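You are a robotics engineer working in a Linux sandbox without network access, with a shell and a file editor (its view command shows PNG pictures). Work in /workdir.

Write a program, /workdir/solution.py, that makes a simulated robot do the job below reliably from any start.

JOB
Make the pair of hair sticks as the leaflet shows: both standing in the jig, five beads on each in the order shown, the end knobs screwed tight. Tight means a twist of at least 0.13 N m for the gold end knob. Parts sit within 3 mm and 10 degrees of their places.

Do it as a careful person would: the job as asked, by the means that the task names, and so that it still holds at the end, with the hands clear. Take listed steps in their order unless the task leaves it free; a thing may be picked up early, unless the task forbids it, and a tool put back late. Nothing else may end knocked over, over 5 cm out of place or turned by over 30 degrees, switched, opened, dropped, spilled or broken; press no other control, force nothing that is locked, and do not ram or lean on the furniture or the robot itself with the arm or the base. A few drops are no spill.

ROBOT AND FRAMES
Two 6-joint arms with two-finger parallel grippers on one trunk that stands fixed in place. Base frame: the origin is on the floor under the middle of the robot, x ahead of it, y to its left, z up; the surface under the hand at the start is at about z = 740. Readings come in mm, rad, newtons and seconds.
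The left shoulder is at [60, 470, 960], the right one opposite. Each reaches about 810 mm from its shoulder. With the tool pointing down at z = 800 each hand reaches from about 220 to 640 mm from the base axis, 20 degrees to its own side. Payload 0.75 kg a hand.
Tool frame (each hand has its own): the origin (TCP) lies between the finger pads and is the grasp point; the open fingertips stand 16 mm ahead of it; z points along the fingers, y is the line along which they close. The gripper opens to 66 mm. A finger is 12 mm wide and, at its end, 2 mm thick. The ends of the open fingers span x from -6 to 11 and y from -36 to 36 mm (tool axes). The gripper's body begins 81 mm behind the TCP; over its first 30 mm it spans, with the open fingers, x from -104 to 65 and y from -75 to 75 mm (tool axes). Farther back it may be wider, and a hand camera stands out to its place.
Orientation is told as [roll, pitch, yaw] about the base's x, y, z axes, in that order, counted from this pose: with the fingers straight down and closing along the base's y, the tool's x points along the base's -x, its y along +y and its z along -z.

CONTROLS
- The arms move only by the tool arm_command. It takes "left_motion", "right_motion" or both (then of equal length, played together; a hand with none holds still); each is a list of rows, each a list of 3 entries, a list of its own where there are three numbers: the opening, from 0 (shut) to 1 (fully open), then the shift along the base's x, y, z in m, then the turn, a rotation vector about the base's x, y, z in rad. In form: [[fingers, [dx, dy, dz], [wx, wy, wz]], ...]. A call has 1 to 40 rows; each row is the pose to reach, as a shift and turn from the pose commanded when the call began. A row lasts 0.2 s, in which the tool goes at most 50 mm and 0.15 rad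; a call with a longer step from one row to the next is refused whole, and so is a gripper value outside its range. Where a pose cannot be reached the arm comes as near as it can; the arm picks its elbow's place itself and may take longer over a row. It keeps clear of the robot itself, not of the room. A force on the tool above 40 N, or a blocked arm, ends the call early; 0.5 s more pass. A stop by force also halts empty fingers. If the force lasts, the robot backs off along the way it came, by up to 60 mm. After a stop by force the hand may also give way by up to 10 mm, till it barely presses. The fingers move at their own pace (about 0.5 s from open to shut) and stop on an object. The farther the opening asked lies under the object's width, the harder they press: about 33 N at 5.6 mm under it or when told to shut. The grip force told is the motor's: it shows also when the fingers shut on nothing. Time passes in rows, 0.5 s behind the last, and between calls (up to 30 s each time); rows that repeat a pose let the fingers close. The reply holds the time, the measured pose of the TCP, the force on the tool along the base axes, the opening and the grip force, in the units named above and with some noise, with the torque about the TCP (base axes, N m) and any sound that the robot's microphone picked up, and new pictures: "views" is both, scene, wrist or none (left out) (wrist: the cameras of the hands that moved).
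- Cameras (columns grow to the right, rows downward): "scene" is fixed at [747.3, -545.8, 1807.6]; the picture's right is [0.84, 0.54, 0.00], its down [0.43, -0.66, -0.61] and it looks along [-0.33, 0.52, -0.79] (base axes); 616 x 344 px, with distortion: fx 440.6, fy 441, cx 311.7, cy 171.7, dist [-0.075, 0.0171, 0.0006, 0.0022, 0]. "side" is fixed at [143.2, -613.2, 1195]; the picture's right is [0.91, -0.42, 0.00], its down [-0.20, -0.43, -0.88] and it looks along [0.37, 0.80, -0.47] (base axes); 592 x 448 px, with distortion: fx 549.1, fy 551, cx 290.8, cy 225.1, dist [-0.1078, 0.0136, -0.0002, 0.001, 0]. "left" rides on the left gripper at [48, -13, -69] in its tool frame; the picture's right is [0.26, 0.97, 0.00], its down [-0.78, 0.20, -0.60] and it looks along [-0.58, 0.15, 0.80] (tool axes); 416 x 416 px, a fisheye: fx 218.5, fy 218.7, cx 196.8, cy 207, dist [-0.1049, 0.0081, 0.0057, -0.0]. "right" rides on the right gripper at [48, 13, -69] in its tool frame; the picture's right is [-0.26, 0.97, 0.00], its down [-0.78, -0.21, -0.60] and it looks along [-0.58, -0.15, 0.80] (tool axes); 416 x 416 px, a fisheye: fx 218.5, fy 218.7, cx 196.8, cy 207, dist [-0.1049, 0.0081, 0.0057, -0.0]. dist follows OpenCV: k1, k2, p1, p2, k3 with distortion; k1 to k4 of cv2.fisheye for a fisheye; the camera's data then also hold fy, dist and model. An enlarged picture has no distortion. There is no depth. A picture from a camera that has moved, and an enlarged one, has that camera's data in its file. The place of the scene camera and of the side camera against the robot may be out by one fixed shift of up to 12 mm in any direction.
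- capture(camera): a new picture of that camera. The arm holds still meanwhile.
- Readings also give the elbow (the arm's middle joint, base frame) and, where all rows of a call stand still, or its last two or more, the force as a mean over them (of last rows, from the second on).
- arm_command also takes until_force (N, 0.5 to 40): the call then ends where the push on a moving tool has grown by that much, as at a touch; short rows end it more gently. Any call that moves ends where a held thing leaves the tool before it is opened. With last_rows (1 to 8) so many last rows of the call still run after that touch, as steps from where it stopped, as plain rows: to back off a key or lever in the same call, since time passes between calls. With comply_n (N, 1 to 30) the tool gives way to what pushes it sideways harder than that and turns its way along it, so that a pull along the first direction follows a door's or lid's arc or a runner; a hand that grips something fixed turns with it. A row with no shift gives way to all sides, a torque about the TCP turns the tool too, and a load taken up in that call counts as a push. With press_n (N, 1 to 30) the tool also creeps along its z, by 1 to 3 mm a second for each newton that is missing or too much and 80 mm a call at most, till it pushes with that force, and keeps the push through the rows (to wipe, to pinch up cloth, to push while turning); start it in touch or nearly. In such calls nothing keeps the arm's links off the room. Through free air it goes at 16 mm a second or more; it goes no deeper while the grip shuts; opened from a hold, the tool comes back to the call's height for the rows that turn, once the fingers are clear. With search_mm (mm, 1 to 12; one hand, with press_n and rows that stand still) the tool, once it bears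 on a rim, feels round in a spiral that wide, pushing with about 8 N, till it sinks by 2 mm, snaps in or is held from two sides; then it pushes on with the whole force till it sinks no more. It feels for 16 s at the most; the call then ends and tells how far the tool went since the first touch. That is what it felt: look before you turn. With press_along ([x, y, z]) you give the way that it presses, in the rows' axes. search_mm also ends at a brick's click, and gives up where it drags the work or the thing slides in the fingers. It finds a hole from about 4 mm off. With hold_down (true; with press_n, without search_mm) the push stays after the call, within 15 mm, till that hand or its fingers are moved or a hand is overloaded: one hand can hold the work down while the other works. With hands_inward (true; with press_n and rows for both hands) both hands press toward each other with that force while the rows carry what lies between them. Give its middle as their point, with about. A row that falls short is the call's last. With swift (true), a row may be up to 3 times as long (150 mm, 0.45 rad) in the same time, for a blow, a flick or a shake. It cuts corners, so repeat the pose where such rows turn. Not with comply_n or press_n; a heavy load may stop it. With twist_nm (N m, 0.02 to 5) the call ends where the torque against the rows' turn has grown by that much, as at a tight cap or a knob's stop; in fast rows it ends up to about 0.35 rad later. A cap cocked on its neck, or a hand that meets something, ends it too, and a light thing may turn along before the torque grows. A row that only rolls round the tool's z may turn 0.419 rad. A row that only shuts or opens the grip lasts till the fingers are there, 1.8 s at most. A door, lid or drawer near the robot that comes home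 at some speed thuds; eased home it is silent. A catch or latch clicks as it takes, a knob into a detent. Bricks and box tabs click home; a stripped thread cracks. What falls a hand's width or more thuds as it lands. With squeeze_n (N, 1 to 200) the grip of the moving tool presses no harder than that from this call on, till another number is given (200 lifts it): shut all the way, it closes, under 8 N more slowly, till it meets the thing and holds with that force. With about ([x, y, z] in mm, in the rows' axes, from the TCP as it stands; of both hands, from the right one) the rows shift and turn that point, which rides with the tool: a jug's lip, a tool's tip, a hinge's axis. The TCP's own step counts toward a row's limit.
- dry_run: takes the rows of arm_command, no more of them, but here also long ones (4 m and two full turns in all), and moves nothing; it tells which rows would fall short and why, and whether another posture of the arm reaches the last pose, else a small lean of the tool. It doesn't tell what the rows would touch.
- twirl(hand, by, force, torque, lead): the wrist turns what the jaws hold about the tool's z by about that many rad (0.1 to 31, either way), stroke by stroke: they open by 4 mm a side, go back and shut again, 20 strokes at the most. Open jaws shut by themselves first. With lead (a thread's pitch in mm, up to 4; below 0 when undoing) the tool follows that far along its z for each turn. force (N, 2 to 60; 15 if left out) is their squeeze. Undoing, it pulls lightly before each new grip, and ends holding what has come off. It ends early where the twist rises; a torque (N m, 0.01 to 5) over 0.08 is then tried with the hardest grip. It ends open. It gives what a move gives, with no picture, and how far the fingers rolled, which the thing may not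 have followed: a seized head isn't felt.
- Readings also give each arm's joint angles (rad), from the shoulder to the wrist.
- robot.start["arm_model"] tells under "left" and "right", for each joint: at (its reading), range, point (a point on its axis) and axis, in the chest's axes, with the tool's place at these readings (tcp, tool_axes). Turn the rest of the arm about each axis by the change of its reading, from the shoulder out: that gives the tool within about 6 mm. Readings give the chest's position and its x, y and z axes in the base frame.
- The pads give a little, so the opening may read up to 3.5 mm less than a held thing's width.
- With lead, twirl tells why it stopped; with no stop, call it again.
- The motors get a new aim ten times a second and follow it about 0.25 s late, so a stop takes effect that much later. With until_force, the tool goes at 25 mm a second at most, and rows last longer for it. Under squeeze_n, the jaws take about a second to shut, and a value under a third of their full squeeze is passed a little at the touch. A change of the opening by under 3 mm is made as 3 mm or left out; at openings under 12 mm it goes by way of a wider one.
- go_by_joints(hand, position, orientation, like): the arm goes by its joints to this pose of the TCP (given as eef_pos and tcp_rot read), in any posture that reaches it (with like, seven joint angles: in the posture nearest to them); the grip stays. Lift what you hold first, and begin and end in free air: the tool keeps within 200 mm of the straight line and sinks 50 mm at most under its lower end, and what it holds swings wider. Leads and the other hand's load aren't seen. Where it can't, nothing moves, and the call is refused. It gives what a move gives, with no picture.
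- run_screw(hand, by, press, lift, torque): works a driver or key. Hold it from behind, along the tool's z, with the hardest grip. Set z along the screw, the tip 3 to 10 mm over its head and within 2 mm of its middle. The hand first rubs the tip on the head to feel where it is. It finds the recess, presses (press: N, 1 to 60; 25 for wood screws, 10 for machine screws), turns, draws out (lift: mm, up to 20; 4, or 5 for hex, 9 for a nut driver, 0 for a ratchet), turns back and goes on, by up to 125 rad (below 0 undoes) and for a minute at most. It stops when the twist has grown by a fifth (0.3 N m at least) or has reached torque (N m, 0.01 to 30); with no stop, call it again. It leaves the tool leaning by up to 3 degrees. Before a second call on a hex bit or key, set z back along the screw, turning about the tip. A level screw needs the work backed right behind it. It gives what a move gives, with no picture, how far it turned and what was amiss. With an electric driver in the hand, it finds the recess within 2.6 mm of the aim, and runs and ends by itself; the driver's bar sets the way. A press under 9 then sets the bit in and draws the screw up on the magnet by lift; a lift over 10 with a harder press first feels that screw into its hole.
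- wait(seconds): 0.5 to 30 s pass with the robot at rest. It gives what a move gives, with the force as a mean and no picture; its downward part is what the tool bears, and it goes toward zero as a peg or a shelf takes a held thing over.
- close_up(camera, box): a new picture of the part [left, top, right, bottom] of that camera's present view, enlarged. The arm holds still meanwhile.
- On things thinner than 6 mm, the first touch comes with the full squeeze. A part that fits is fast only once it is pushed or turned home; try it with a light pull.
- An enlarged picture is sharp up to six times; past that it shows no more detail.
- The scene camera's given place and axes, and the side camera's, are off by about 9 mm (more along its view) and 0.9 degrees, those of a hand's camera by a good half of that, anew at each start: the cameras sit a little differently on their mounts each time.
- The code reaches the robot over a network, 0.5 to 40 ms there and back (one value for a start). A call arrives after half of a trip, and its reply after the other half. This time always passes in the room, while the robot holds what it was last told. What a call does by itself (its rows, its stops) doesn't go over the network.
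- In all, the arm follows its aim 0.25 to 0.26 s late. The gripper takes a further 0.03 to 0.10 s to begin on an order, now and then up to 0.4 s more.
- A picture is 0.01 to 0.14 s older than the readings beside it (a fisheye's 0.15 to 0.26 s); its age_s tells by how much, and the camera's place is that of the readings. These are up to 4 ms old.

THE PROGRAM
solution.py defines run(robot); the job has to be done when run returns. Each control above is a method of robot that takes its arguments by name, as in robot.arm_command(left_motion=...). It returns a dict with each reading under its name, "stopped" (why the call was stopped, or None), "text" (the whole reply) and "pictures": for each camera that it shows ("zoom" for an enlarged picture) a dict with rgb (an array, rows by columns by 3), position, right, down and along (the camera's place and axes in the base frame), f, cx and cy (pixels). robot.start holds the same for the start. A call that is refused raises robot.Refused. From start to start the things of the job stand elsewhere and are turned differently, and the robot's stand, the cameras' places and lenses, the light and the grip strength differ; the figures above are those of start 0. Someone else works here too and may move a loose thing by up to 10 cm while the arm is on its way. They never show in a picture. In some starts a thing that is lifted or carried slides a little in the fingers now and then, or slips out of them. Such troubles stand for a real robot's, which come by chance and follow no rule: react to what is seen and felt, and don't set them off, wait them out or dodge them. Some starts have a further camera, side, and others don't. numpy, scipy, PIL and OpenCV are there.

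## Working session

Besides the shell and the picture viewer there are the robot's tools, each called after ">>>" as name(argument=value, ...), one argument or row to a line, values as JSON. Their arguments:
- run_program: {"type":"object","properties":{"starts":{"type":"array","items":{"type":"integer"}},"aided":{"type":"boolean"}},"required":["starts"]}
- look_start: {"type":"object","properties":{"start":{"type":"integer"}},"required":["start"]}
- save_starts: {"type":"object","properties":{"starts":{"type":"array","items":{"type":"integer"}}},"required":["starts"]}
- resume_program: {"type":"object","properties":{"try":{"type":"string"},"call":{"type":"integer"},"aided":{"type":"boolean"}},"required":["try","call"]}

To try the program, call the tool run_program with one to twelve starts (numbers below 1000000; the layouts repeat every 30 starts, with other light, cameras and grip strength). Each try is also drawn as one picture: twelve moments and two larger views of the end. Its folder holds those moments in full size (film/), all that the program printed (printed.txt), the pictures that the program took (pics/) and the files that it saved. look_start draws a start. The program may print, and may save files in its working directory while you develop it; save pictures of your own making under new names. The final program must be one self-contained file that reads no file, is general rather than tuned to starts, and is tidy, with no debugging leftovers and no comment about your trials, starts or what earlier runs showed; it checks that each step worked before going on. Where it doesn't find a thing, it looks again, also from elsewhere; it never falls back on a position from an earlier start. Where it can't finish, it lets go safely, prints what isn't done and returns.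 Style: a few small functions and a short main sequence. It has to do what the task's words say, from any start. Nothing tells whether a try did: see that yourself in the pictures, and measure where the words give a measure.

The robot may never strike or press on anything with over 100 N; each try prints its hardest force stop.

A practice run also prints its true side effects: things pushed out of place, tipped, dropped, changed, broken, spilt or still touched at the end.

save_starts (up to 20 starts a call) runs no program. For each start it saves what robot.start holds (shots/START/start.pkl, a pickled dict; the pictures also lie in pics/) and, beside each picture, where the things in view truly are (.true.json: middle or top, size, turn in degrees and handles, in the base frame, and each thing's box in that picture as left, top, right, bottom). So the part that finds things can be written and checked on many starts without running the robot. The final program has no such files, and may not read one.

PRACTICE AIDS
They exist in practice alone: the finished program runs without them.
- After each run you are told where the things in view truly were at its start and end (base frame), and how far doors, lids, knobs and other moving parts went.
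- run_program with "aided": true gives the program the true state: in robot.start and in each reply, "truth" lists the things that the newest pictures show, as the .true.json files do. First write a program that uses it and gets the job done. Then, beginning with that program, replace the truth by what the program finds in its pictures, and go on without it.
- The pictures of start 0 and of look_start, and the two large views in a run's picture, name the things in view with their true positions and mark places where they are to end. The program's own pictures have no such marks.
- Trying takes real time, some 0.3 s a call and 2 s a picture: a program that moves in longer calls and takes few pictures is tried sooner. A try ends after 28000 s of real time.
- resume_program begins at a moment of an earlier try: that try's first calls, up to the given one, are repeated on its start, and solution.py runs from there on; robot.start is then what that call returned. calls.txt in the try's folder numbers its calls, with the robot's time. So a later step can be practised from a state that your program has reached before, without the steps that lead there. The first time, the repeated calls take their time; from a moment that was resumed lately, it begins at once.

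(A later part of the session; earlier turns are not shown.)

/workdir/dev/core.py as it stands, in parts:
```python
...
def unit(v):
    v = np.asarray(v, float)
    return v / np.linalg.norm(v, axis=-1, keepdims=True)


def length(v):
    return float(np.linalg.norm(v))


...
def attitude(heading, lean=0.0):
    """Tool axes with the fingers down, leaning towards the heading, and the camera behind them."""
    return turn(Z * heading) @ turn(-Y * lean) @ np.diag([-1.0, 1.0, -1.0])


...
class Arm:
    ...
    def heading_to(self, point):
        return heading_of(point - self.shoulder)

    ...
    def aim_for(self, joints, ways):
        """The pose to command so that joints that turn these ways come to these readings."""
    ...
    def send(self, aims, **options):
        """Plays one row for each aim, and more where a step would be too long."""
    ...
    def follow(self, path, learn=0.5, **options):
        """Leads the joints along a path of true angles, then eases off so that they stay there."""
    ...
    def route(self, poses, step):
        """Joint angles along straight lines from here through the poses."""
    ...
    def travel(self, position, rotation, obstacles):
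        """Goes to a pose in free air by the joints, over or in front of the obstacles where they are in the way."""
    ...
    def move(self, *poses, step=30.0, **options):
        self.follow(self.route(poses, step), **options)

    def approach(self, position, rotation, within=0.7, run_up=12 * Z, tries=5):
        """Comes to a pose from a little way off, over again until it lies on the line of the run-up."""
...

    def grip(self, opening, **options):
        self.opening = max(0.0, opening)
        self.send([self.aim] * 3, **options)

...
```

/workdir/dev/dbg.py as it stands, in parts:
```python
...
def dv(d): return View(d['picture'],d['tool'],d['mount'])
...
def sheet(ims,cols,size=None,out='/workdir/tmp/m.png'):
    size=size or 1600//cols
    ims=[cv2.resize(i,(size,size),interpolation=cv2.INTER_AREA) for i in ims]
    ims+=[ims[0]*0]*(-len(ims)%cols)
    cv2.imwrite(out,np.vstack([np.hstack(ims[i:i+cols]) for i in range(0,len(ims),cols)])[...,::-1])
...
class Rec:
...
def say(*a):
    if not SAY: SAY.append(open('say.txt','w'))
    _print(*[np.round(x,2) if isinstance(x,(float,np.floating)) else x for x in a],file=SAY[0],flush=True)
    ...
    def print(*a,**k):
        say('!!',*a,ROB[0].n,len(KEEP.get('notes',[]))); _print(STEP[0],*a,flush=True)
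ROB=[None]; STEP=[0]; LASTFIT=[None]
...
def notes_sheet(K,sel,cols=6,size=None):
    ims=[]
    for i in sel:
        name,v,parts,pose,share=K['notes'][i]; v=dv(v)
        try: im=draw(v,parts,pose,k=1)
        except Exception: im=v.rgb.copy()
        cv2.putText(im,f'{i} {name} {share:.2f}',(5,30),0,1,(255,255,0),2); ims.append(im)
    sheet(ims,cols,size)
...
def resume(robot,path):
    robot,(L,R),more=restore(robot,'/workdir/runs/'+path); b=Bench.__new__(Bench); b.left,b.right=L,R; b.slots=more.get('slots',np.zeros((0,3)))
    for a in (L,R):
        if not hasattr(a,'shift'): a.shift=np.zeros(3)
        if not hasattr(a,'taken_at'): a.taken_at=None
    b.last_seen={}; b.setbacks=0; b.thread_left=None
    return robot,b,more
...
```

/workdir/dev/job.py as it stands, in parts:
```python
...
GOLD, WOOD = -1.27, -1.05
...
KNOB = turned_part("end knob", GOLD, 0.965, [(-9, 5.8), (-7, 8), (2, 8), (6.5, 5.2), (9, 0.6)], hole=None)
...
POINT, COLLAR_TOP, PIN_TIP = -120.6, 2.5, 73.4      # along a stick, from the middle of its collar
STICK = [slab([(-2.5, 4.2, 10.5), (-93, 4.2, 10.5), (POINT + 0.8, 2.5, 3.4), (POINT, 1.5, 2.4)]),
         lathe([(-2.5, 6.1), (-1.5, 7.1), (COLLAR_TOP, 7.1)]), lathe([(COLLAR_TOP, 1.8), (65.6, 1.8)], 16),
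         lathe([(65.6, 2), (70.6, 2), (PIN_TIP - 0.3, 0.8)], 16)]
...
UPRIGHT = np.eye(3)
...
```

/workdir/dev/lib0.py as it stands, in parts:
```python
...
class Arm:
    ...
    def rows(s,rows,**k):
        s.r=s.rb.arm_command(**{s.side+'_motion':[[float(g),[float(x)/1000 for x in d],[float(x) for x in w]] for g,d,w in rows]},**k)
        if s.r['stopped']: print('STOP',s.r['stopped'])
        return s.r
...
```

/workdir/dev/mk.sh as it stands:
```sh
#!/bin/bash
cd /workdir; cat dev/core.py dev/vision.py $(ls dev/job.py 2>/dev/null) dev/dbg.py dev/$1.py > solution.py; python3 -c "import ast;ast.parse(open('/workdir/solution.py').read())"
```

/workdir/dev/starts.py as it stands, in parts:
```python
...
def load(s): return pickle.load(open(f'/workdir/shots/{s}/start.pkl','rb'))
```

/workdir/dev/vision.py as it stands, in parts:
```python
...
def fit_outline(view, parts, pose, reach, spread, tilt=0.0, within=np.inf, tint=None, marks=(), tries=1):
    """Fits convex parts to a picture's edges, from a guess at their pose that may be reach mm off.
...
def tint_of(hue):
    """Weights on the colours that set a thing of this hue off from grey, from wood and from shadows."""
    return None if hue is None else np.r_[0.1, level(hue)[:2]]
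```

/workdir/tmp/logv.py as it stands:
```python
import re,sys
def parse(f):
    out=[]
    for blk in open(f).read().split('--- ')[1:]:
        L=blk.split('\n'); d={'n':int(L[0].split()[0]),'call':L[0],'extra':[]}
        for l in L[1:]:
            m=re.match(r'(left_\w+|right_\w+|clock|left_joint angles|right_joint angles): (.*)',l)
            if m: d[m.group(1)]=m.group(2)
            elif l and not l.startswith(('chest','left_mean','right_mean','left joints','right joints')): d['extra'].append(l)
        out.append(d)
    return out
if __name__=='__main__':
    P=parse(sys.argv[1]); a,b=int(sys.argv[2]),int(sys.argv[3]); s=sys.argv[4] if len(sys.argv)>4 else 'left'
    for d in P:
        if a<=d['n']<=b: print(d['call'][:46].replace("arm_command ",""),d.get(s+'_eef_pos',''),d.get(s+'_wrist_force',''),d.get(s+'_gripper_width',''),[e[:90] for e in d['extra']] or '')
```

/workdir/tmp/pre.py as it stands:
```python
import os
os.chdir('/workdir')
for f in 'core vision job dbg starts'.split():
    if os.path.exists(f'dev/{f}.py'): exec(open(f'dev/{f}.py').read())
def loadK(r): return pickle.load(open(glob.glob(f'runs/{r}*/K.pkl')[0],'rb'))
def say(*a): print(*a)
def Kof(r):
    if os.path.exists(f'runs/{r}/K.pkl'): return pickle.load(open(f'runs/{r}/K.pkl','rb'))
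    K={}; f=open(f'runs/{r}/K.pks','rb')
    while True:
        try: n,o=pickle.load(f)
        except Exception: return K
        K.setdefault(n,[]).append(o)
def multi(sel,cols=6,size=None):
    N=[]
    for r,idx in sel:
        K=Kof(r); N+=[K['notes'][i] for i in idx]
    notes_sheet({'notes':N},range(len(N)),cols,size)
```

```bash
cd /workdir; grep '^over\|^appr\|^tip' runs/049_start95/say.txt; cat > tmp/t31.py <<'E'
exec(open('/workdir/tmp/pre.py').read())
K=Kof('049_start95')
ims=[dv(K['wide'][0]).rgb]
for i in (0,1,5,6):
    ims+=[dv(v).rgb for v in K['both'][i]['views']]
ims.insert(5,dv(K['wide'][1]).rgb)
sheet(ims,5,380)
E
python3 tmp/t31.py
```

```text
tip [476.34  45.43 937.87] [-0.9  -0.66 -0.04] [0.33, 0.1, 0.42]
over [ 0.57 -0.95 32.59] [ 2.5  -2.   65.25]
appr [-0.6  -0.36 11.85] [ 1.5  -1.   44.25]
appr [-0.06 -1.08 12.68] [ 1.5  -2.   45.25]
appr [-0.47  0.04 15.14] [ 1.25 -1.   47.25]
appr [-2.39 -1.44 13.55] [-0.75 -2.   46.25]
tip [476.49 125.02 937.43] [ 0.29 -0.42 -0.63] [0.03, 0.08, 0.09]
over [-1.1  -2.02 31.29] [ 0.5  -2.5  63.25]
appr [ 0.21 -0.83 14.84] [ 1.5  -1.5  47.25]
appr [ 1.24 -0.98 14.76] [ 3.5  -1.5  46.25]
appr [-0.07  0.52 14.39] [ 1.5  -0.5  46.25]
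appr [-1.83 -1.   14.19] [ 0.5  -1.5  46.25]
```

View /workdir/tmp/m.png

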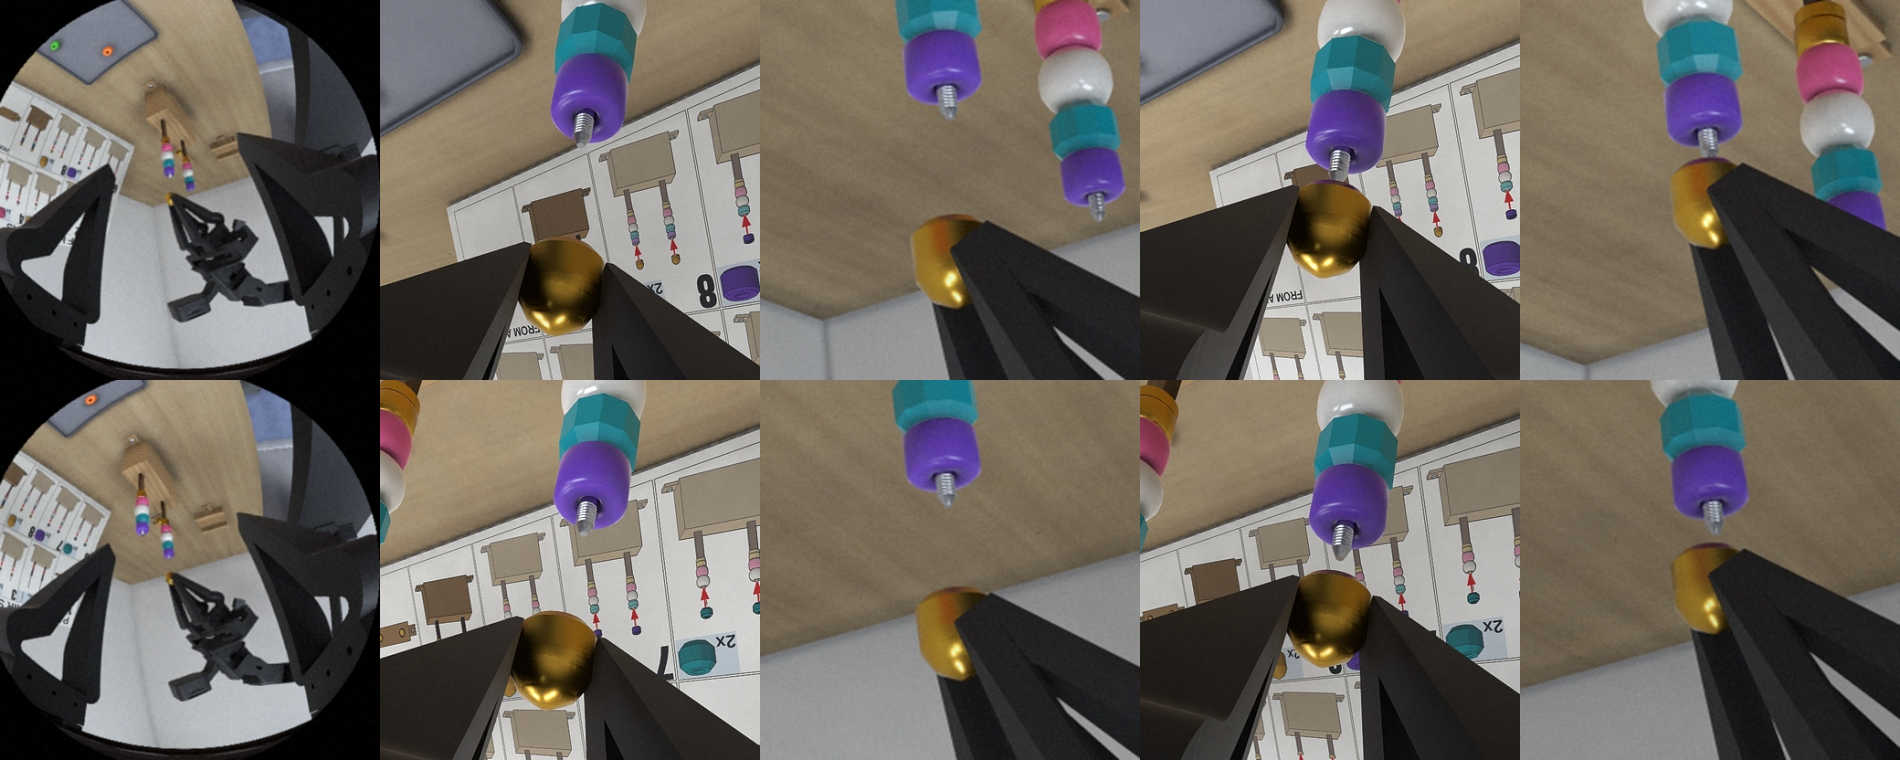

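```bash
cd /workdir; cat > tmp/t32.py <<'E'
exec(open('/workdir/tmp/pre.py').read())
import sys
K=Kof(sys.argv[1]); N=[]
for b in K['both']:
    tip=b['tip']; knob=b['knob']; rows=[]; rhs=[]; sh=[]
    for d in b['views']:
        v=dv(d)
        (t,_),s1=fit_outline(v,[p-PIN_TIP*Z for p in STICK],(tip,UPRIGHT),6.0,6.0,within=9.0,tries=12)
        N.append(('tip',d,STICK,(t-PIN_TIP*Z,UPRIGHT),s1))
        t=v.origin+unit(t-v.origin)*length(tip-v.origin)
        (k,ax),s2=fit_outline(v,KNOB.body,(knob[0]+t-tip,knob[1]),4.0,3.0,tint=tint_of(GOLD) if rows else None,tries=3)
        N.append(('knob',d,KNOB.body,(k,ax),s2)); sh+=[s1,s2]
        ray=unit(k-v.origin); A=np.eye(3)-np.outer(ray,ray); rows.append(A); rhs.append(A@(v.origin-t))
    x,res=np.linalg.lstsq(np.vstack(rows),np.hstack(rhs),rcond=None)[:2]
    T=b['T']; tr=T[-1][1]-np.mean([c for n,c in T[2:-1]],axis=0)*(1,1,0)-(0,0,938.3)
    print(b['tag'],'stereo',x,'less believed',x-(knob[0]-tip),'less true',x-tr,np.sqrt(res),np.array(sh))
notes_sheet({'notes':N},list(range(8))+list(range(20,28)),4,400)
E
python3 tmp/t32.py 049_start95
```

```text
over stereo [ 2.7 -1.2 32.4] less believed [ 2.12 -0.25 -0.19] less true [0.2 0.8 0.7] [0.21] [0.94 0.82 0.91 0.6 ]
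appr stereo [ 0.91 -0.75 10.92] less believed [ 1.51 -0.38 -0.93] less true [-0.59  0.25  0.22] [0.24] [0.87 0.81 0.8  0.52]
appr stereo [ 1.45 -1.46 11.36] less believed [ 1.5  -0.37 -1.32] less true [-0.05  0.54 -0.34] [0.12] [0.89 0.78 0.84 0.53]
appr stereo [ 0.93 -0.27 14.08] less believed [ 1.4  -0.31 -1.06] less true [-0.32  0.73  0.38] [0.08] [0.96 0.81 0.95 0.52]
appr stereo [-0.96 -1.52 12.58] less believed [ 1.42 -0.08 -0.97] less true [-0.21  0.48 -0.12] [0.09] [0.94 0.79 0.94 0.52]
over stereo [ 0.6  -2.36 30.21] less believed [ 1.7  -0.34 -1.08] less true [0.1  0.14 0.51] [0.18] [0.96 0.87 0.88 0.62]
appr stereo [ 1.94 -1.43 13.57] less believed [ 1.73 -0.61 -1.28] less true [ 0.44  0.07 -0.13] [0.16] [0.98 0.8  0.9  0.52]
appr stereo [ 3.01 -1.54 13.3 ] less believed [ 1.77 -0.56 -1.46] less true [-0.49 -0.04  0.6 ] [0.08] [0.96 0.81 0.88 0.53]
appr stereo [ 1.65 -0.04 13.31] less believed [ 1.72 -0.56 -1.08] less true [0.15 0.46 0.61] [0.28] [0.98 0.8  0.9  0.52]
appr stereo [ 0.01 -1.65 12.78] less believed [ 1.84 -0.65 -1.41] less true [-0.49 -0.15  0.08] [0.36] [0.97 0.8  0.94 0.5 ]
```

View /workdir/tmp/m.png

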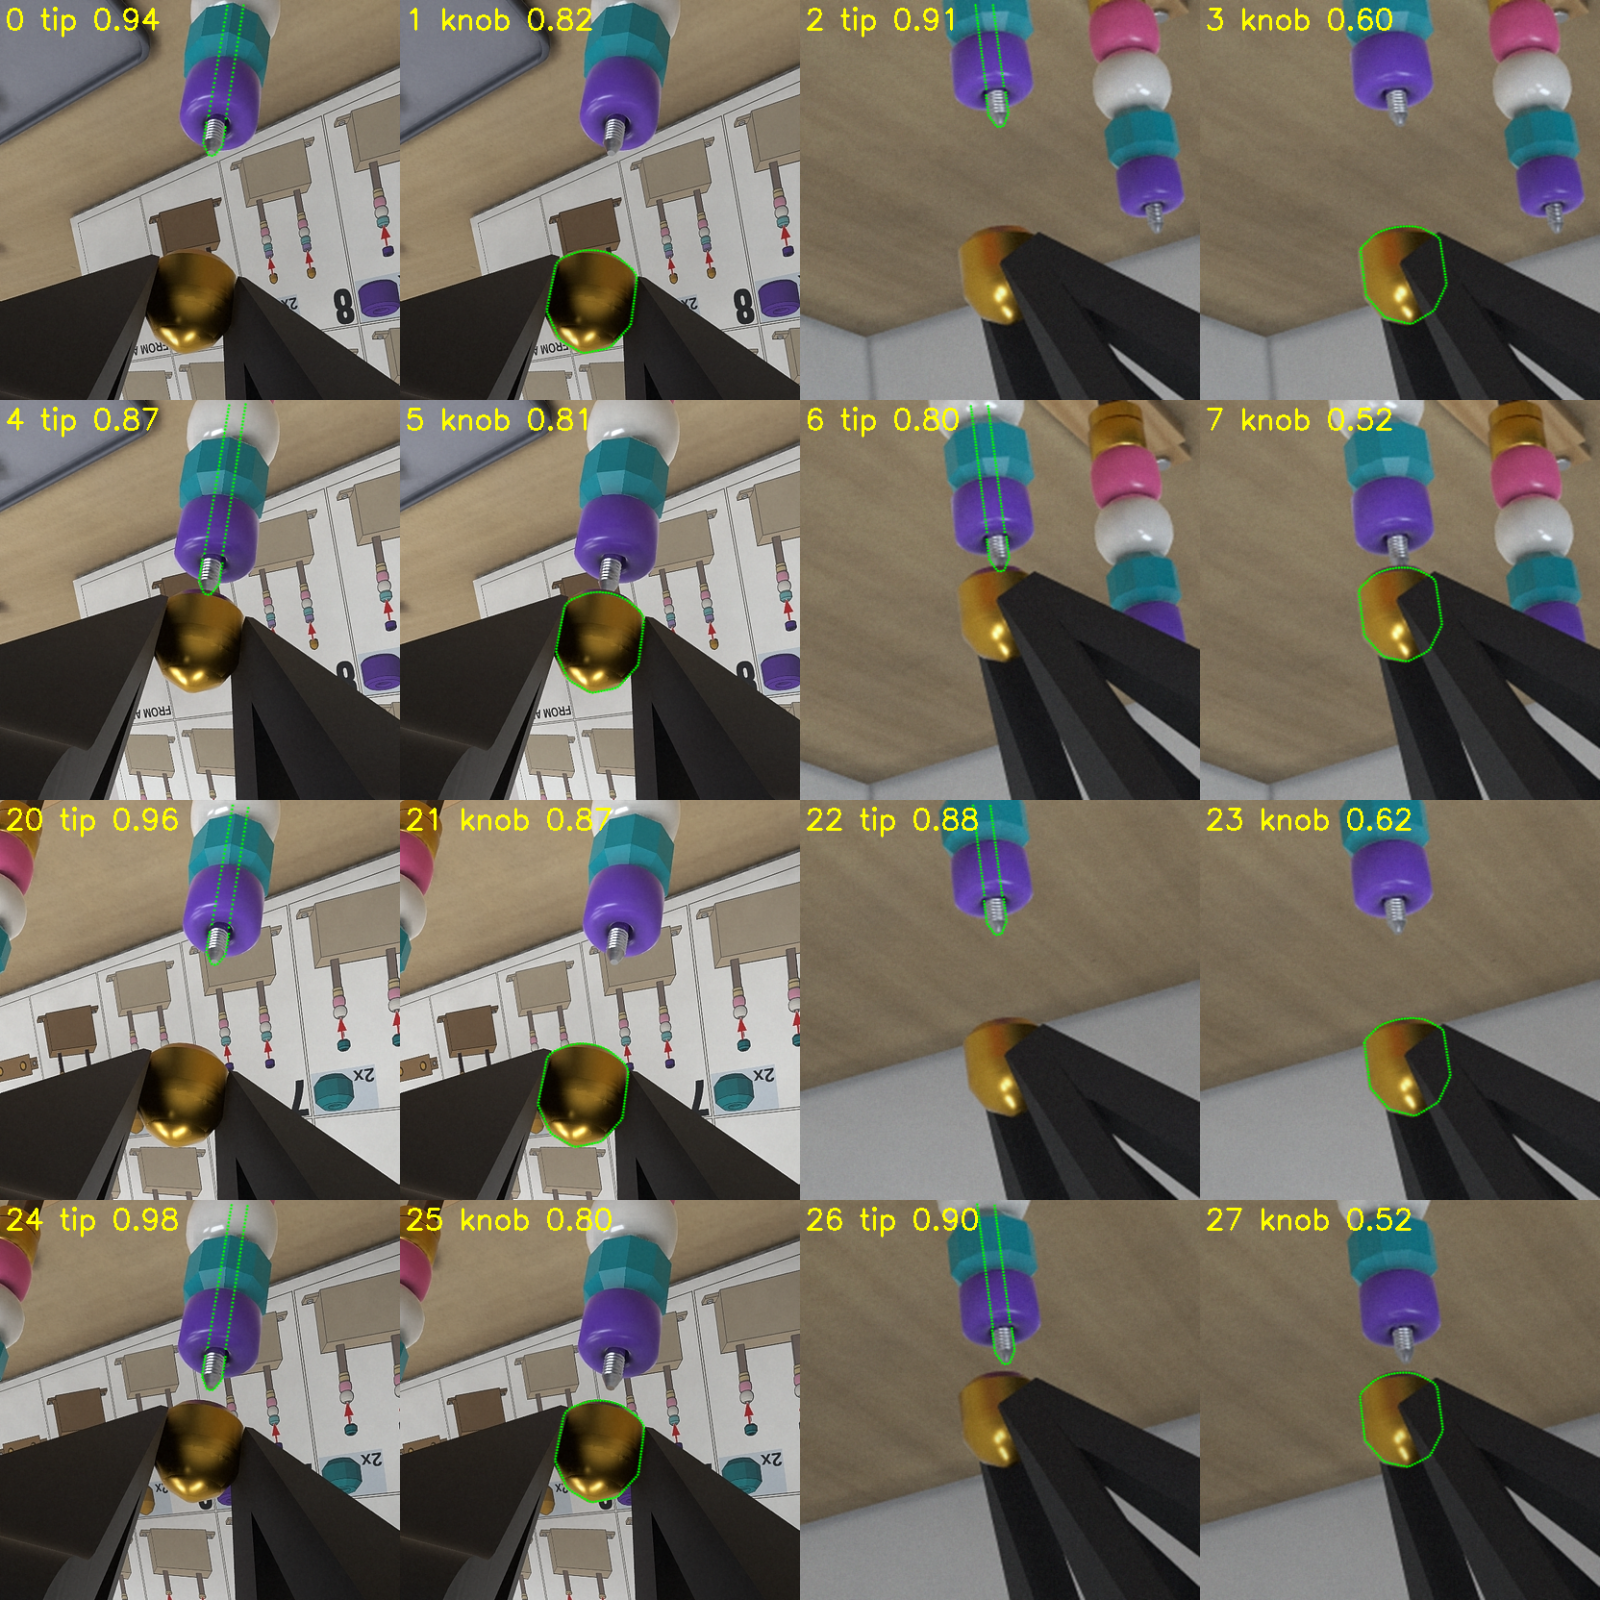

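```bash
cd /workdir; python3 - <<'E'
s=open('dev/core.py').read()
s=s.replace('''    def grip(self, opening, **options):
''','''    def settle(self, position, rotation, within=0.3):
        """Creeps from close by to right over or under a pose, each joint urged on till its friction gives way."""
        goal, owed = self.route([(position, rotation)], 30.0)[-1] - self.offsets, np.zeros(6)
        for tries in range(16):
            if length((self.position - position)[:2]) < within:
                break
            miss = goal - self.joints
            owed = np.where(owed * miss > 0, owed, 0) + miss
            self.send([self.aim_for(goal + owed - miss, np.clip(miss / 0.001, -0.5, 0.5))] * 2)
        self.send([self.aim_for(self.joints, np.zeros(6))] * 2)
        return tries

    def dip(self, depth):
        """Lowers the hand by the shoulder alone; at the shoulder's height that is straight down, and it does not veer."""
        joints, lever = self.joints + self.offsets, length(self.position - self.shoulder)
        self.follow([joints + np.eye(6)[1] * part / lever for part in np.linspace(0, depth, int(depth) + 1)[1:]], learn=0.0)

    def grip(self, opening, **options):
''')
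open('dev/core.py','w').write(s)
E
cat > dev/e31.py <<'E'
def main(robot):
    robot,bench,_=resume(robot,'044_start95/ck_13.pkl'); ROB[0]=robot
    arm=bench.left; rng=np.random.default_rng(0)
    for k in range(10):
        p=np.array([rng.uniform(370,500),rng.uniform(190,230) if k%2 else rng.uniform(-30,-20),962.]); 
        if k%2==0: p[0]=rng.uniform(340,400)
        R=attitude(arm.heading_to(p),0.3)
        try: arm.travel(p+20*Z,R,bench.obstacles)
        except Trouble as t: say(t); continue
        arm.move((p,R),step=3.0); e0=arm.position-p
        n=arm.settle(p,R); e1=arm.position-p
        q=p+np.r_[rng.normal(0,1.2,2),0]
        n2=arm.settle(q,R); e2=arm.position-q; a=arm.position
        arm.dip(8); d=arm.position-a
        say(np.round(p),'move',e0,'settle',n,e1,'again',n2,e2,'dip',d)
E
dev/mk.sh e31
```

```text
(no output)
```

>>> resume_program(
  try="044_start95",
  call=725,
  aided=true,
)

```text
start 95: the program ran to its end; ended at 1828 s after 211 calls; force stops 0; side effects: none; picture: runs/050_start95/film.png
truly, at the start (base frame, mm): brown hair stick middle [388.0, 302.0, 764.0], turned 0.0 degrees; gold spacer bead middle [483.0, -215.0, 748.0], turned -88.0 degrees; pink barrel bead middle [429.0, -125.0, 751.0], turned -88.0 degrees; white pearl bead middle [534.0, -258.0, 752.0], turned -88.0 degrees; teal faceted bead middle [481.0, -169.0, 751.0], turned -88.0 degrees; purple drum bead middle [434.0, -262.0, 749.0], turned -88.0 degrees; brown hair stick middle [436.0, 302.0, 764.0], turned 0.0 degrees; gold spacer bead middle [529.0, -121.0, 748.0], turned -88.0 degrees; pink barrel bead middle [484.0, -260.0, 751.0], turned -88.0 degrees; white pearl bead middle [431.0, -171.0, 752.0], turned -88.0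 degrees; teal faceted bead middle [433.0, -217.0, 751.0], turned -88.0 degrees; purple drum bead middle [531.0, -167.0, 749.0], turned -88.0 degrees; gold end knob middle [542.0, 324.0, 757.0], turned -90.0 degrees; gold end knob middle [534.0, 249.0, 755.0], turned 17.0 degrees; orange barrel bead middle [479.0, -123.0, 751.0], turned -88.0 degrees; bead tray middle [482.0, -192.0, 744.0], turned -88.0 degrees
truly, at the end (base frame, mm): brown hair stick middle [472.0, 120.0, 841.0], turned 90.0 degrees; gold spacer bead middle [473.0, 120.0, 871.0], turned 74.0 degrees; pink barrel bead middle [471.0, 40.0, 883.0], turned -83.0 degrees; white pearl bead middle [472.0, 40.0, 898.0], turned -61.0 degrees; teal faceted bead middle [471.0, 40.0, 913.0], turned -54.0 degrees; purple drum bead middle [472.0, 40.0, 925.0], turned -47.0 degrees; brown hair stick middle [472.0, 40.0, 841.0], turned 90.0 degrees; gold spacer bead middle [472.0, 40.0, 871.0], turned -106.0 degrees; pink barrel bead middle [472.0, 119.0, 883.0], turned -39.0 degrees; white pearl bead middle [472.0, 119.0, 898.0], turned -70.0 degrees; teal faceted bead middle [473.0, 120.0, 913.0], turned -81.0 degrees; purple drum bead middle [473.0, 120.0, 925.0], turned -79.0 degrees; gold end knob middle [542.0, 324.0, 757.0], turned -90.0 degrees; gold end knob middle [534.0, 249.0, 755.0], turned 17.0 degrees; bead tray middle [482.0, -192.0, 744.0], turned -88.0 degrees; bandana middle [490.0, -490.0, 744.0], its own corners [[292.0, -586.0, 740.0], [545.0, -506.0, 744.0], [695.0, -440.0, 741.0], [385.0, -571.0, 741.0]], 60% lying open
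```

```bash
cd /workdir; cat $(ls -d runs/* | tail -1)/say.txt
```

```text
[342. -27. 962.] move [ 0.46 -0.41 -0.21] settle 3 [-0.27 -0.49  1.93] again 2 [0.32 0.28 3.86] dip [ 0.5  -0.27 -7.44]
[489. 214. 962.] move [-0.62  0.1  -1.19] settle 13 [-0.02  0.06  0.44] again 12 [-0.08  0.19  0.2 ] dip [ 0.05  0.11 -8.16]
[340. -22. 962.] move [0.49 1.39 0.02] settle 8 [-0.21 -0.02  0.76] again 15 [-0.15 -0.21 -0.48] dip [ 0.01  0.58 -6.97]
[465. 197. 962.] move [-0.19 -0.59  1.15] settle 2 [ 0.14  0.06 -2.59] again 13 [-0.58  0.36 -0.55] dip [ 0.07 -0.72 -7.36]
[342. -26. 962.] move [0.77 0.12 0.09] settle 7 [-0.46 -0.12  0.01] again 5 [-0.79 -0.11 -3.11] dip [-0.81  1.5  -7.17]
[454. 215. 962.] move [-1.49  1.44  0.1 ] settle 12 [ 0.16 -0.57  0.45] again 1 [ 0.03 -0.28  0.67] dip [-0.17 -0.65 -7.32]
[379. -23. 962.] move [ 0.15 -0.48  0.36] settle 1 [ 0.06 -0.01 -1.59] again 15 [-0.15  0.1   0.41] dip [ 0.4  -0.4  -9.26]
[388. 219. 962.] move [ 0.75 -0.55 -1.71] settle 1 [-0.52 -0.24 -1.74] again 4 [-0.09  0.31  0.48] dip [-0.23 -0.03 -7.74]
[396. -21. 962.] move [-0.07  0.52 -1.49] settle 11 [-0.11  0.19 -0.26] again 15 [ 1.05 -0.99 -1.67] dip [-0.77  0.24 -8.69]
[412. 214. 962.] move [0.51 1.65 0.52] settle 4 [ 0.39 -0.5   0.93] again 15 [-0.02  0.15  0.34] dip [-0.07 -0.14 -8.19]
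cpu 1.6
```

```bash
cd /workdir; cat > dev/e31.py <<'E'
def main(robot):
    robot,bench,_=resume(robot,'044_start95/ck_13.pkl'); ROB[0]=robot
    arm=bench.left
    p=np.array([440.,210,962.]); R=attitude(arm.heading_to(p),0.3)
    arm.travel(p+20*Z,R,bench.obstacles); arm.move((p,R),step=3.0)
    q0=arm.joints.copy(); say('trim',arm.trim[:3],arm.trim[3:]*1000)
    for j in (0,1,2,4):
        out=[]
        for w in (0,0,0.3,0.6,0.9,1.2,1.5,1.5,0,0,-0.3,-0.6,-0.9,-1.2,-1.5,-1.5,0,0):
            arm.send([arm.aim_for(q0,w*np.eye(6)[j])]*2); out.append((arm.joints-q0)*1000)
        out=np.array(out); say('joint',j,np.round(out[:,j],1)); say('   others',np.round(out.min(0),1),np.round(out.max(0),1))
        arm.move((p+12*Z,R),learn=0); arm.move((p,R),step=3.0,learn=0); q0=arm.joints.copy()
E
dev/mk.sh e31
```

```text
(no output)
```

>>> resume_program(
  try="044_start95",
  call=725,
)

```text
start 95: the program ran to its end; ended at 1641 s after 82 calls; force stops 0; side effects: none; picture: runs/051_start95/film.png
truly, at the start (base frame, mm): brown hair stick middle [388.0, 302.0, 764.0], turned 0.0 degrees; gold spacer bead middle [483.0, -215.0, 748.0], turned -88.0 degrees; pink barrel bead middle [429.0, -125.0, 751.0], turned -88.0 degrees; white pearl bead middle [534.0, -258.0, 752.0], turned -88.0 degrees; teal faceted bead middle [481.0, -169.0, 751.0], turned -88.0 degrees; purple drum bead middle [434.0, -262.0, 749.0], turned -88.0 degrees; brown hair stick middle [436.0, 302.0, 764.0], turned 0.0 degrees; gold spacer bead middle [529.0, -121.0, 748.0], turned -88.0 degrees; pink barrel bead middle [484.0, -260.0, 751.0], turned -88.0 degrees; white pearl bead middle [431.0, -171.0, 752.0], turned -88.0 degrees; teal faceted bead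 middle [433.0, -217.0, 751.0], turned -88.0 degrees; purple drum bead middle [531.0, -167.0, 749.0], turned -88.0 degrees; gold end knob middle [542.0, 324.0, 757.0], turned -90.0 degrees; gold end knob middle [534.0, 249.0, 755.0], turned 17.0 degrees; orange barrel bead middle [479.0, -123.0, 751.0], turned -88.0 degrees; bead tray middle [482.0, -192.0, 744.0], turned -88.0 degrees
truly, at the end (base frame, mm): brown hair stick middle [472.0, 120.0, 841.0], turned 90.0 degrees; gold spacer bead middle [473.0, 120.0, 871.0], turned 74.0 degrees; pink barrel bead middle [471.0, 40.0, 883.0], turned -83.0 degrees; white pearl bead middle [472.0, 40.0, 898.0], turned -61.0 degrees; teal faceted bead middle [471.0, 40.0, 913.0], turned -54.0 degrees; purple drum bead middle [472.0, 40.0, 925.0], turned -47.0 degrees; brown hair stick middle [472.0, 40.0, 841.0], turned 90.0 degrees; gold spacer bead middle [472.0, 40.0, 871.0], turned -106.0 degrees; pink barrel bead middle [472.0, 119.0, 883.0], turned -39.0 degrees; white pearl bead middle [472.0, 119.0, 898.0], turned -70.0 degrees; teal faceted bead middle [473.0, 120.0, 913.0], turned -81.0 degrees; purple drum bead middle [473.0, 120.0, 925.0], turned -79.0 degrees; gold end knob middle [542.0, 324.0, 757.0], turned -90.0 degrees; gold end knob middle [534.0, 249.0, 755.0], turned 17.0 degrees; bead tray middle [482.0, -192.0, 744.0], turned -88.0 degrees; bandana middle [490.0, -490.0, 744.0], its own corners [[292.0, -586.0, 740.0], [545.0, -506.0, 744.0], [695.0, -440.0, 741.0], [385.0, -571.0, 741.0]], 60% lying open
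```

```bash
cd /workdir; cat $(ls -d runs/* | tail -1)/say.txt
```

```text
trim [ 1.28 -0.64 -1.11] [-0.15 -0.81  2.67]
joint 0 [-0.1 -0.1 -0.2 -0.2 -0.1 -0.1  0.6  0.6  0.6  0.5  0.5 -0.9 -1.3 -1.3 -1.7 -1.8 -1.8 -1.8]
   others [-1.8 -1.7 -2.2 -0.1 -2.3 -2. ] [ 0.6 -0.1  0.   0.9 -0.1  1.8]
joint 1 [-0.3 -0.3 -0.4 -0.3  1.   5.  10.3 10.4 10.9 10.7 10.4  9.3  5.  -1.7 -5.5 -6.4 -6.4 -6.2]
   others [-0.6 -6.4 -4.7 -6.  -2.  -1.6] [ 3.7 10.9 -0.2  1.4  3.   7.1]
joint 2 [-0.5 -0.8 -0.9 -0.9  1.   2.5  2.7  2.8  2.3  1.1 -4.6 -5.  -5.9 -7.1 -7.4 -7.8 -7.8 -7.5]
   others [-2.3 -1.3 -7.8 -0.2 -2.8 -2. ] [0.4 0.1 2.8 3.7 3.6 1.8]
joint 4 [-0.1 -0.3 -0.7 -0.6 -0.5 -0.5  7.   6.9  6.8  6.8  7.3  7.  -4.  -4.  -4.7 -4.7 -0.  -0.1]
   others [-1.8 -1.7 -3.9 -0.1 -4.7 -2.1] [-0.1 -0.1 -0.2  1.9  7.3  0.2]
cpu 0.78
```

```bash
cd /workdir; cat > dev/e31.py <<'E'
def main(robot):
    robot,bench,_=resume(robot,'044_start95/ck_13.pkl'); ROB[0]=robot
    arm=bench.left; rng=np.random.default_rng(0); out={}
    def jump(depth,rows):
        joints, lever = arm.joints + arm.offsets, length(arm.position - arm.shoulder)
        arm.follow([joints + np.eye(6)[1] * part / lever for part in np.linspace(0, depth, rows + 1)[1:]], learn=0.0)
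    for p0 in ([400,20,957.],[500,215,957.],[360,110,957.]):
        R=attitude(arm.heading_to(p0),0.3); arm.travel(p0+20*Z,R,bench.obstacles)
        for k in range(20):
            p=p0+rng.normal(0,1,3); n0=robot.n
            arm.approach(p,R,within=0.45,tries=8); a=arm.position; n=(robot.n-n0)//2
            v=k%4
            if v==0: arm.move((p-3*Z,R),step=2.0,learn=0.0)
            if v==1: jump(3,3)
            if v==2: jump(3,1)
            if v==3: arm.move((p-3*Z,R),step=30.0,learn=0.0)
            out.setdefault(v,[]).append([n,length((a-p)[:2]),length((arm.position-a)[:2]),length((arm.position-p)[:2]),(arm.position-a)[2]])
    for v,o in out.items():
        o=np.array(o); say(v); say(np.round(o.T,1)); say(np.sqrt((o**2).mean(0)))
E
dev/mk.sh e31
```

```text
(no output)
```

>>> resume_program(
  try="044_start95",
  call=725,
)

```text
start 95: the program ran to its end; ended at 2629 s after 511 calls; force stops 0; side effects: none; picture: runs/052_start95/film.png
truly, at the start (base frame, mm): brown hair stick middle [388.0, 302.0, 764.0], turned 0.0 degrees; gold spacer bead middle [483.0, -215.0, 748.0], turned -88.0 degrees; pink barrel bead middle [429.0, -125.0, 751.0], turned -88.0 degrees; white pearl bead middle [534.0, -258.0, 752.0], turned -88.0 degrees; teal faceted bead middle [481.0, -169.0, 751.0], turned -88.0 degrees; purple drum bead middle [434.0, -262.0, 749.0], turned -88.0 degrees; brown hair stick middle [436.0, 302.0, 764.0], turned 0.0 degrees; gold spacer bead middle [529.0, -121.0, 748.0], turned -88.0 degrees; pink barrel bead middle [484.0, -260.0, 751.0], turned -88.0 degrees; white pearl bead middle [431.0, -171.0, 752.0], turned -88.0 degrees; teal faceted bead middle [433.0, -217.0, 751.0], turned -88.0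 degrees; purple drum bead middle [531.0, -167.0, 749.0], turned -88.0 degrees; gold end knob middle [542.0, 324.0, 757.0], turned -90.0 degrees; gold end knob middle [534.0, 249.0, 755.0], turned 17.0 degrees; orange barrel bead middle [479.0, -123.0, 751.0], turned -88.0 degrees; bead tray middle [482.0, -192.0, 744.0], turned -88.0 degrees
truly, at the end (base frame, mm): brown hair stick middle [472.0, 120.0, 841.0], turned 90.0 degrees; gold spacer bead middle [473.0, 120.0, 871.0], turned 74.0 degrees; pink barrel bead middle [471.0, 40.0, 883.0], turned -83.0 degrees; white pearl bead middle [472.0, 40.0, 898.0], turned -61.0 degrees; teal faceted bead middle [471.0, 40.0, 913.0], turned -54.0 degrees; purple drum bead middle [472.0, 40.0, 925.0], turned -47.0 degrees; brown hair stick middle [472.0, 40.0, 841.0], turned 90.0 degrees; gold spacer bead middle [472.0, 40.0, 871.0], turned -106.0 degrees; pink barrel bead middle [472.0, 119.0, 883.0], turned -39.0 degrees; white pearl bead middle [472.0, 119.0, 898.0], turned -70.0 degrees; teal faceted bead middle [473.0, 120.0, 913.0], turned -81.0 degrees; purple drum bead middle [473.0, 120.0, 925.0], turned -79.0 degrees; gold end knob middle [542.0, 324.0, 757.0], turned -90.0 degrees; gold end knob middle [534.0, 249.0, 755.0], turned 17.0 degrees; bead tray middle [482.0, -192.0, 744.0], turned -88.0 degrees; bandana middle [490.0, -490.0, 744.0], its own corners [[292.0, -586.0, 740.0], [545.0, -506.0, 744.0], [695.0, -440.0, 741.0], [385.0, -571.0, 741.0]], 60% lying open
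```

```bash
cd /workdir; cat $(ls -d runs/* | tail -1)/say.txt
```

```text
0
[[ 8.   6.   5.   1.   1.   6.   1.   2.   6.   1.   7.   1.   7.   4.   1. ]
 [ 0.3  0.4  0.4  0.3  0.4  0.4  0.4  0.3  0.1  0.4  0.4  0.2  0.3  0.4  0.3]
 [ 1.7  0.5  1.2  1.   1.2  1.3  0.3  0.2  0.6  1.8  1.   0.1  0.7  0.3  1.6]
 [ 1.5  0.2  0.8  1.2  1.   0.8  0.6  0.3  0.7  1.5  0.7  0.3  0.5  0.7  1.4]
 [-4.9 -2.3 -3.5 -2.3 -3.  -2.8 -0.9 -3.1 -2.6 -2.7 -2.8 -4.1 -2.8 -1.8 -4.9]]
[4.63 0.35 1.06 0.9  3.14]
1
[[ 8.   6.   2.   1.   1.   8.   3.   1.   2.   1.   4.   2.   7.   3.   1. ]
 [ 1.1  0.1  0.4  0.4  0.4  1.1  0.1  0.3  0.2  0.4  0.4  0.3  0.2  0.3  0.3]
 [ 0.2  0.8  0.7  0.9  0.8  0.7  0.1  0.4  0.5  0.7  0.3  0.2  0.4  0.4  0.4]
 [ 1.2  0.9  1.   0.9  1.2  1.8  0.2  0.2  0.7  0.3  0.6  0.5  0.5  0.1  0.7]
 [-1.3 -2.1 -0.2 -2.8 -2.4 -2.3 -2.7 -2.6 -2.2 -3.8 -4.2 -4.1 -3.  -2.6 -3.9]]
[4.2  0.49 0.55 0.84 2.88]
2
[[ 1.   8.   8.   3.   2.   1.   8.   5.   2.   6.   1.   2.   4.   6.   6. ]
 [ 0.1  0.5  1.2  0.4  0.2  0.3  0.2  0.3  0.3  0.2  0.3  0.3  0.1  0.4  0.2]
 [ 1.3  0.8  0.2  1.5  0.6  0.5  0.9  0.5  0.1  0.6  1.1  0.3  1.1  2.   0.2]
 [ 1.2  0.7  1.5  1.1  0.4  0.6  1.   0.6  0.4  0.4  0.8  0.2  1.2  1.7  0.3]
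 [-4.5 -4.9 -1.2 -1.7 -1.5 -1.8 -4.  -4.1 -2.4 -2.5 -1.8 -4.1 -1.6 -2.6 -3.3]]
[4.93 0.44 0.94 0.91 3.03]
3
[[ 1.   8.   3.   2.   2.   8.   3.   5.   3.   4.   3.   1.   2.   5.   4. ]
 [ 0.3  0.6  0.4  0.3  0.3  0.3  0.2  0.3  0.1  0.2  0.3  0.4  0.4  0.4  0.4]
 [ 1.2  1.3  0.2  1.3  0.6  0.9  0.4  0.3  0.8  0.4  0.8  2.   1.7  1.7  0.5]
 [ 1.5  0.7  0.5  1.   0.4  0.7  0.6  0.6  0.7  0.5  0.9  1.6  1.4  1.3  0.8]
 [-2.7 -4.7 -2.6 -3.9 -4.  -4.2 -2.5 -3.2 -3.1 -3.6 -2.8 -3.9 -4.2 -3.3 -1.3]]
[4.16 0.34 1.09 0.97 3.44]
cpu 4.68
```

```bash
cd /workdir; cat > tmp/t33.py <<'E'
import sys; sys.path.insert(0,'tmp')
from logv import parse
import pickle
for r in ('044_start105','044_start110','043_start103'):
    P=parse(f'runs/{r}/log.txt'); n0=pickle.load(open(f'runs/{r}/ck_13.pkl','rb'))[0]
    out=[]
    for i,d in enumerate(P[:-4]):
        if d['n']>n0 and "'left_motion': 12" in P[i+1]['call'] and 'close_up' in P[i+3]['call'] and 'close_up' in P[i+4]['call'] and 'left_motion' in P[i+2]['call'] and 'left_motion' in d['call']: out.append(d['n'])
    print(r,out,[d['n'] for d in P if any('thud' in e for e in d['extra']) and d['n']>n0][:5])
E
python3 tmp/t33.py; dev/mk.sh e29
```

```text
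044_start105 [720, 733, 742] []
044_start110 [615, 800, 817, 832, 843, 860, 875] [829, 1172]
043_start103 [805] []
```

>>> resume_program(
  try="044_start106",
  call=977,
  aided=true,
)

```text
start 106: the program ran to its end; ended at 2185 s after 2 calls; force stops 0; side effects: finial is still touched; picture: runs/053_start106/film.png
truly, at the start (base frame, mm): brown hair stick middle [338.0, 302.0, 764.0], turned 0.0 degrees; gold spacer bead middle [417.0, -220.0, 748.0], turned -69.0 degrees; pink barrel bead middle [337.0, -152.0, 751.0], turned -69.0 degrees; white pearl bead middle [480.0, -245.0, 752.0], turned -69.0 degrees; teal faceted bead middle [400.0, -177.0, 751.0], turned -69.0 degrees; purple drum bead middle [387.0, -281.0, 749.0], turned -69.0 degrees; brown hair stick middle [386.0, 302.0, 764.0], turned 0.0 degrees; gold spacer bead middle [431.0, -116.0, 748.0], turned -69.0 degrees; pink barrel bead middle [433.0, -263.0, 751.0], turned -69.0 degrees; white pearl bead middle [354.0, -195.0, 752.0], turned -69.0 degrees; teal faceted bead middle [370.0, -238.0, 751.0], turned -69.0 degrees; purple drum bead middle [447.0, -159.0, 749.0], turned -69.0 degrees; gold end knob middle [482.0, 313.0, 757.0], turned -51.0 degrees; gold end knob middle [486.0, 271.0, 757.0], turned -86.0 degrees; orange barrel bead middle [384.0, -134.0, 751.0], turned -69.0 degrees; bead tray middle [409.0, -198.0, 744.0], turned -69.0 degrees
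truly, at the end (base frame, mm): brown hair stick middle [422.0, 40.0, 841.0], turned 86.0 degrees; gold spacer bead middle [423.0, 120.0, 871.0], turned -107.0 degrees; pink barrel bead middle [422.0, 120.0, 883.0], turned -47.0 degrees; white pearl bead middle [423.0, 40.0, 898.0], turned -150.0 degrees; teal faceted bead middle [423.0, 40.0, 913.0], turned 87.0 degrees; purple drum bead middle [423.0, 40.0, 925.0], turned 50.0 degrees; brown hair stick middle [422.0, 120.0, 841.0], turned 90.0 degrees; gold spacer bead middle [423.0, 40.0, 871.0], turned -97.0 degrees; pink barrel bead middle [423.0, 40.0, 883.0], turned -61.0 degrees; white pearl bead middle [422.0, 121.0, 898.0], turned -64.0 degrees; teal faceted bead middle [422.0, 120.0, 913.0], turned -77.0 degrees; purple drum bead middle [422.0, 121.0, 925.0], turned -79.0 degrees; gold end knob middle [422.0, 40.0, 941.0], turned -16.0 degrees; gold end knob middle [424.0, 121.0, 949.0], turned -71.0 degrees; bead tray middle [409.0, -199.0, 744.0], turned -69.0 degrees; green faceted bead middle [464.0, -202.0, 751.0], turned -69.0 degrees
br 422,40,841 go 423,40,871 pi 423,40,883 wh 423,40,898 te 423,40,913 pu 423,40,925 go 422,40,941 br 422,120,841 go 423,120,871 pi 422,120,883 wh 422,121,898 te 422,120,913 pu 422,121,925 go 424,121,949
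```

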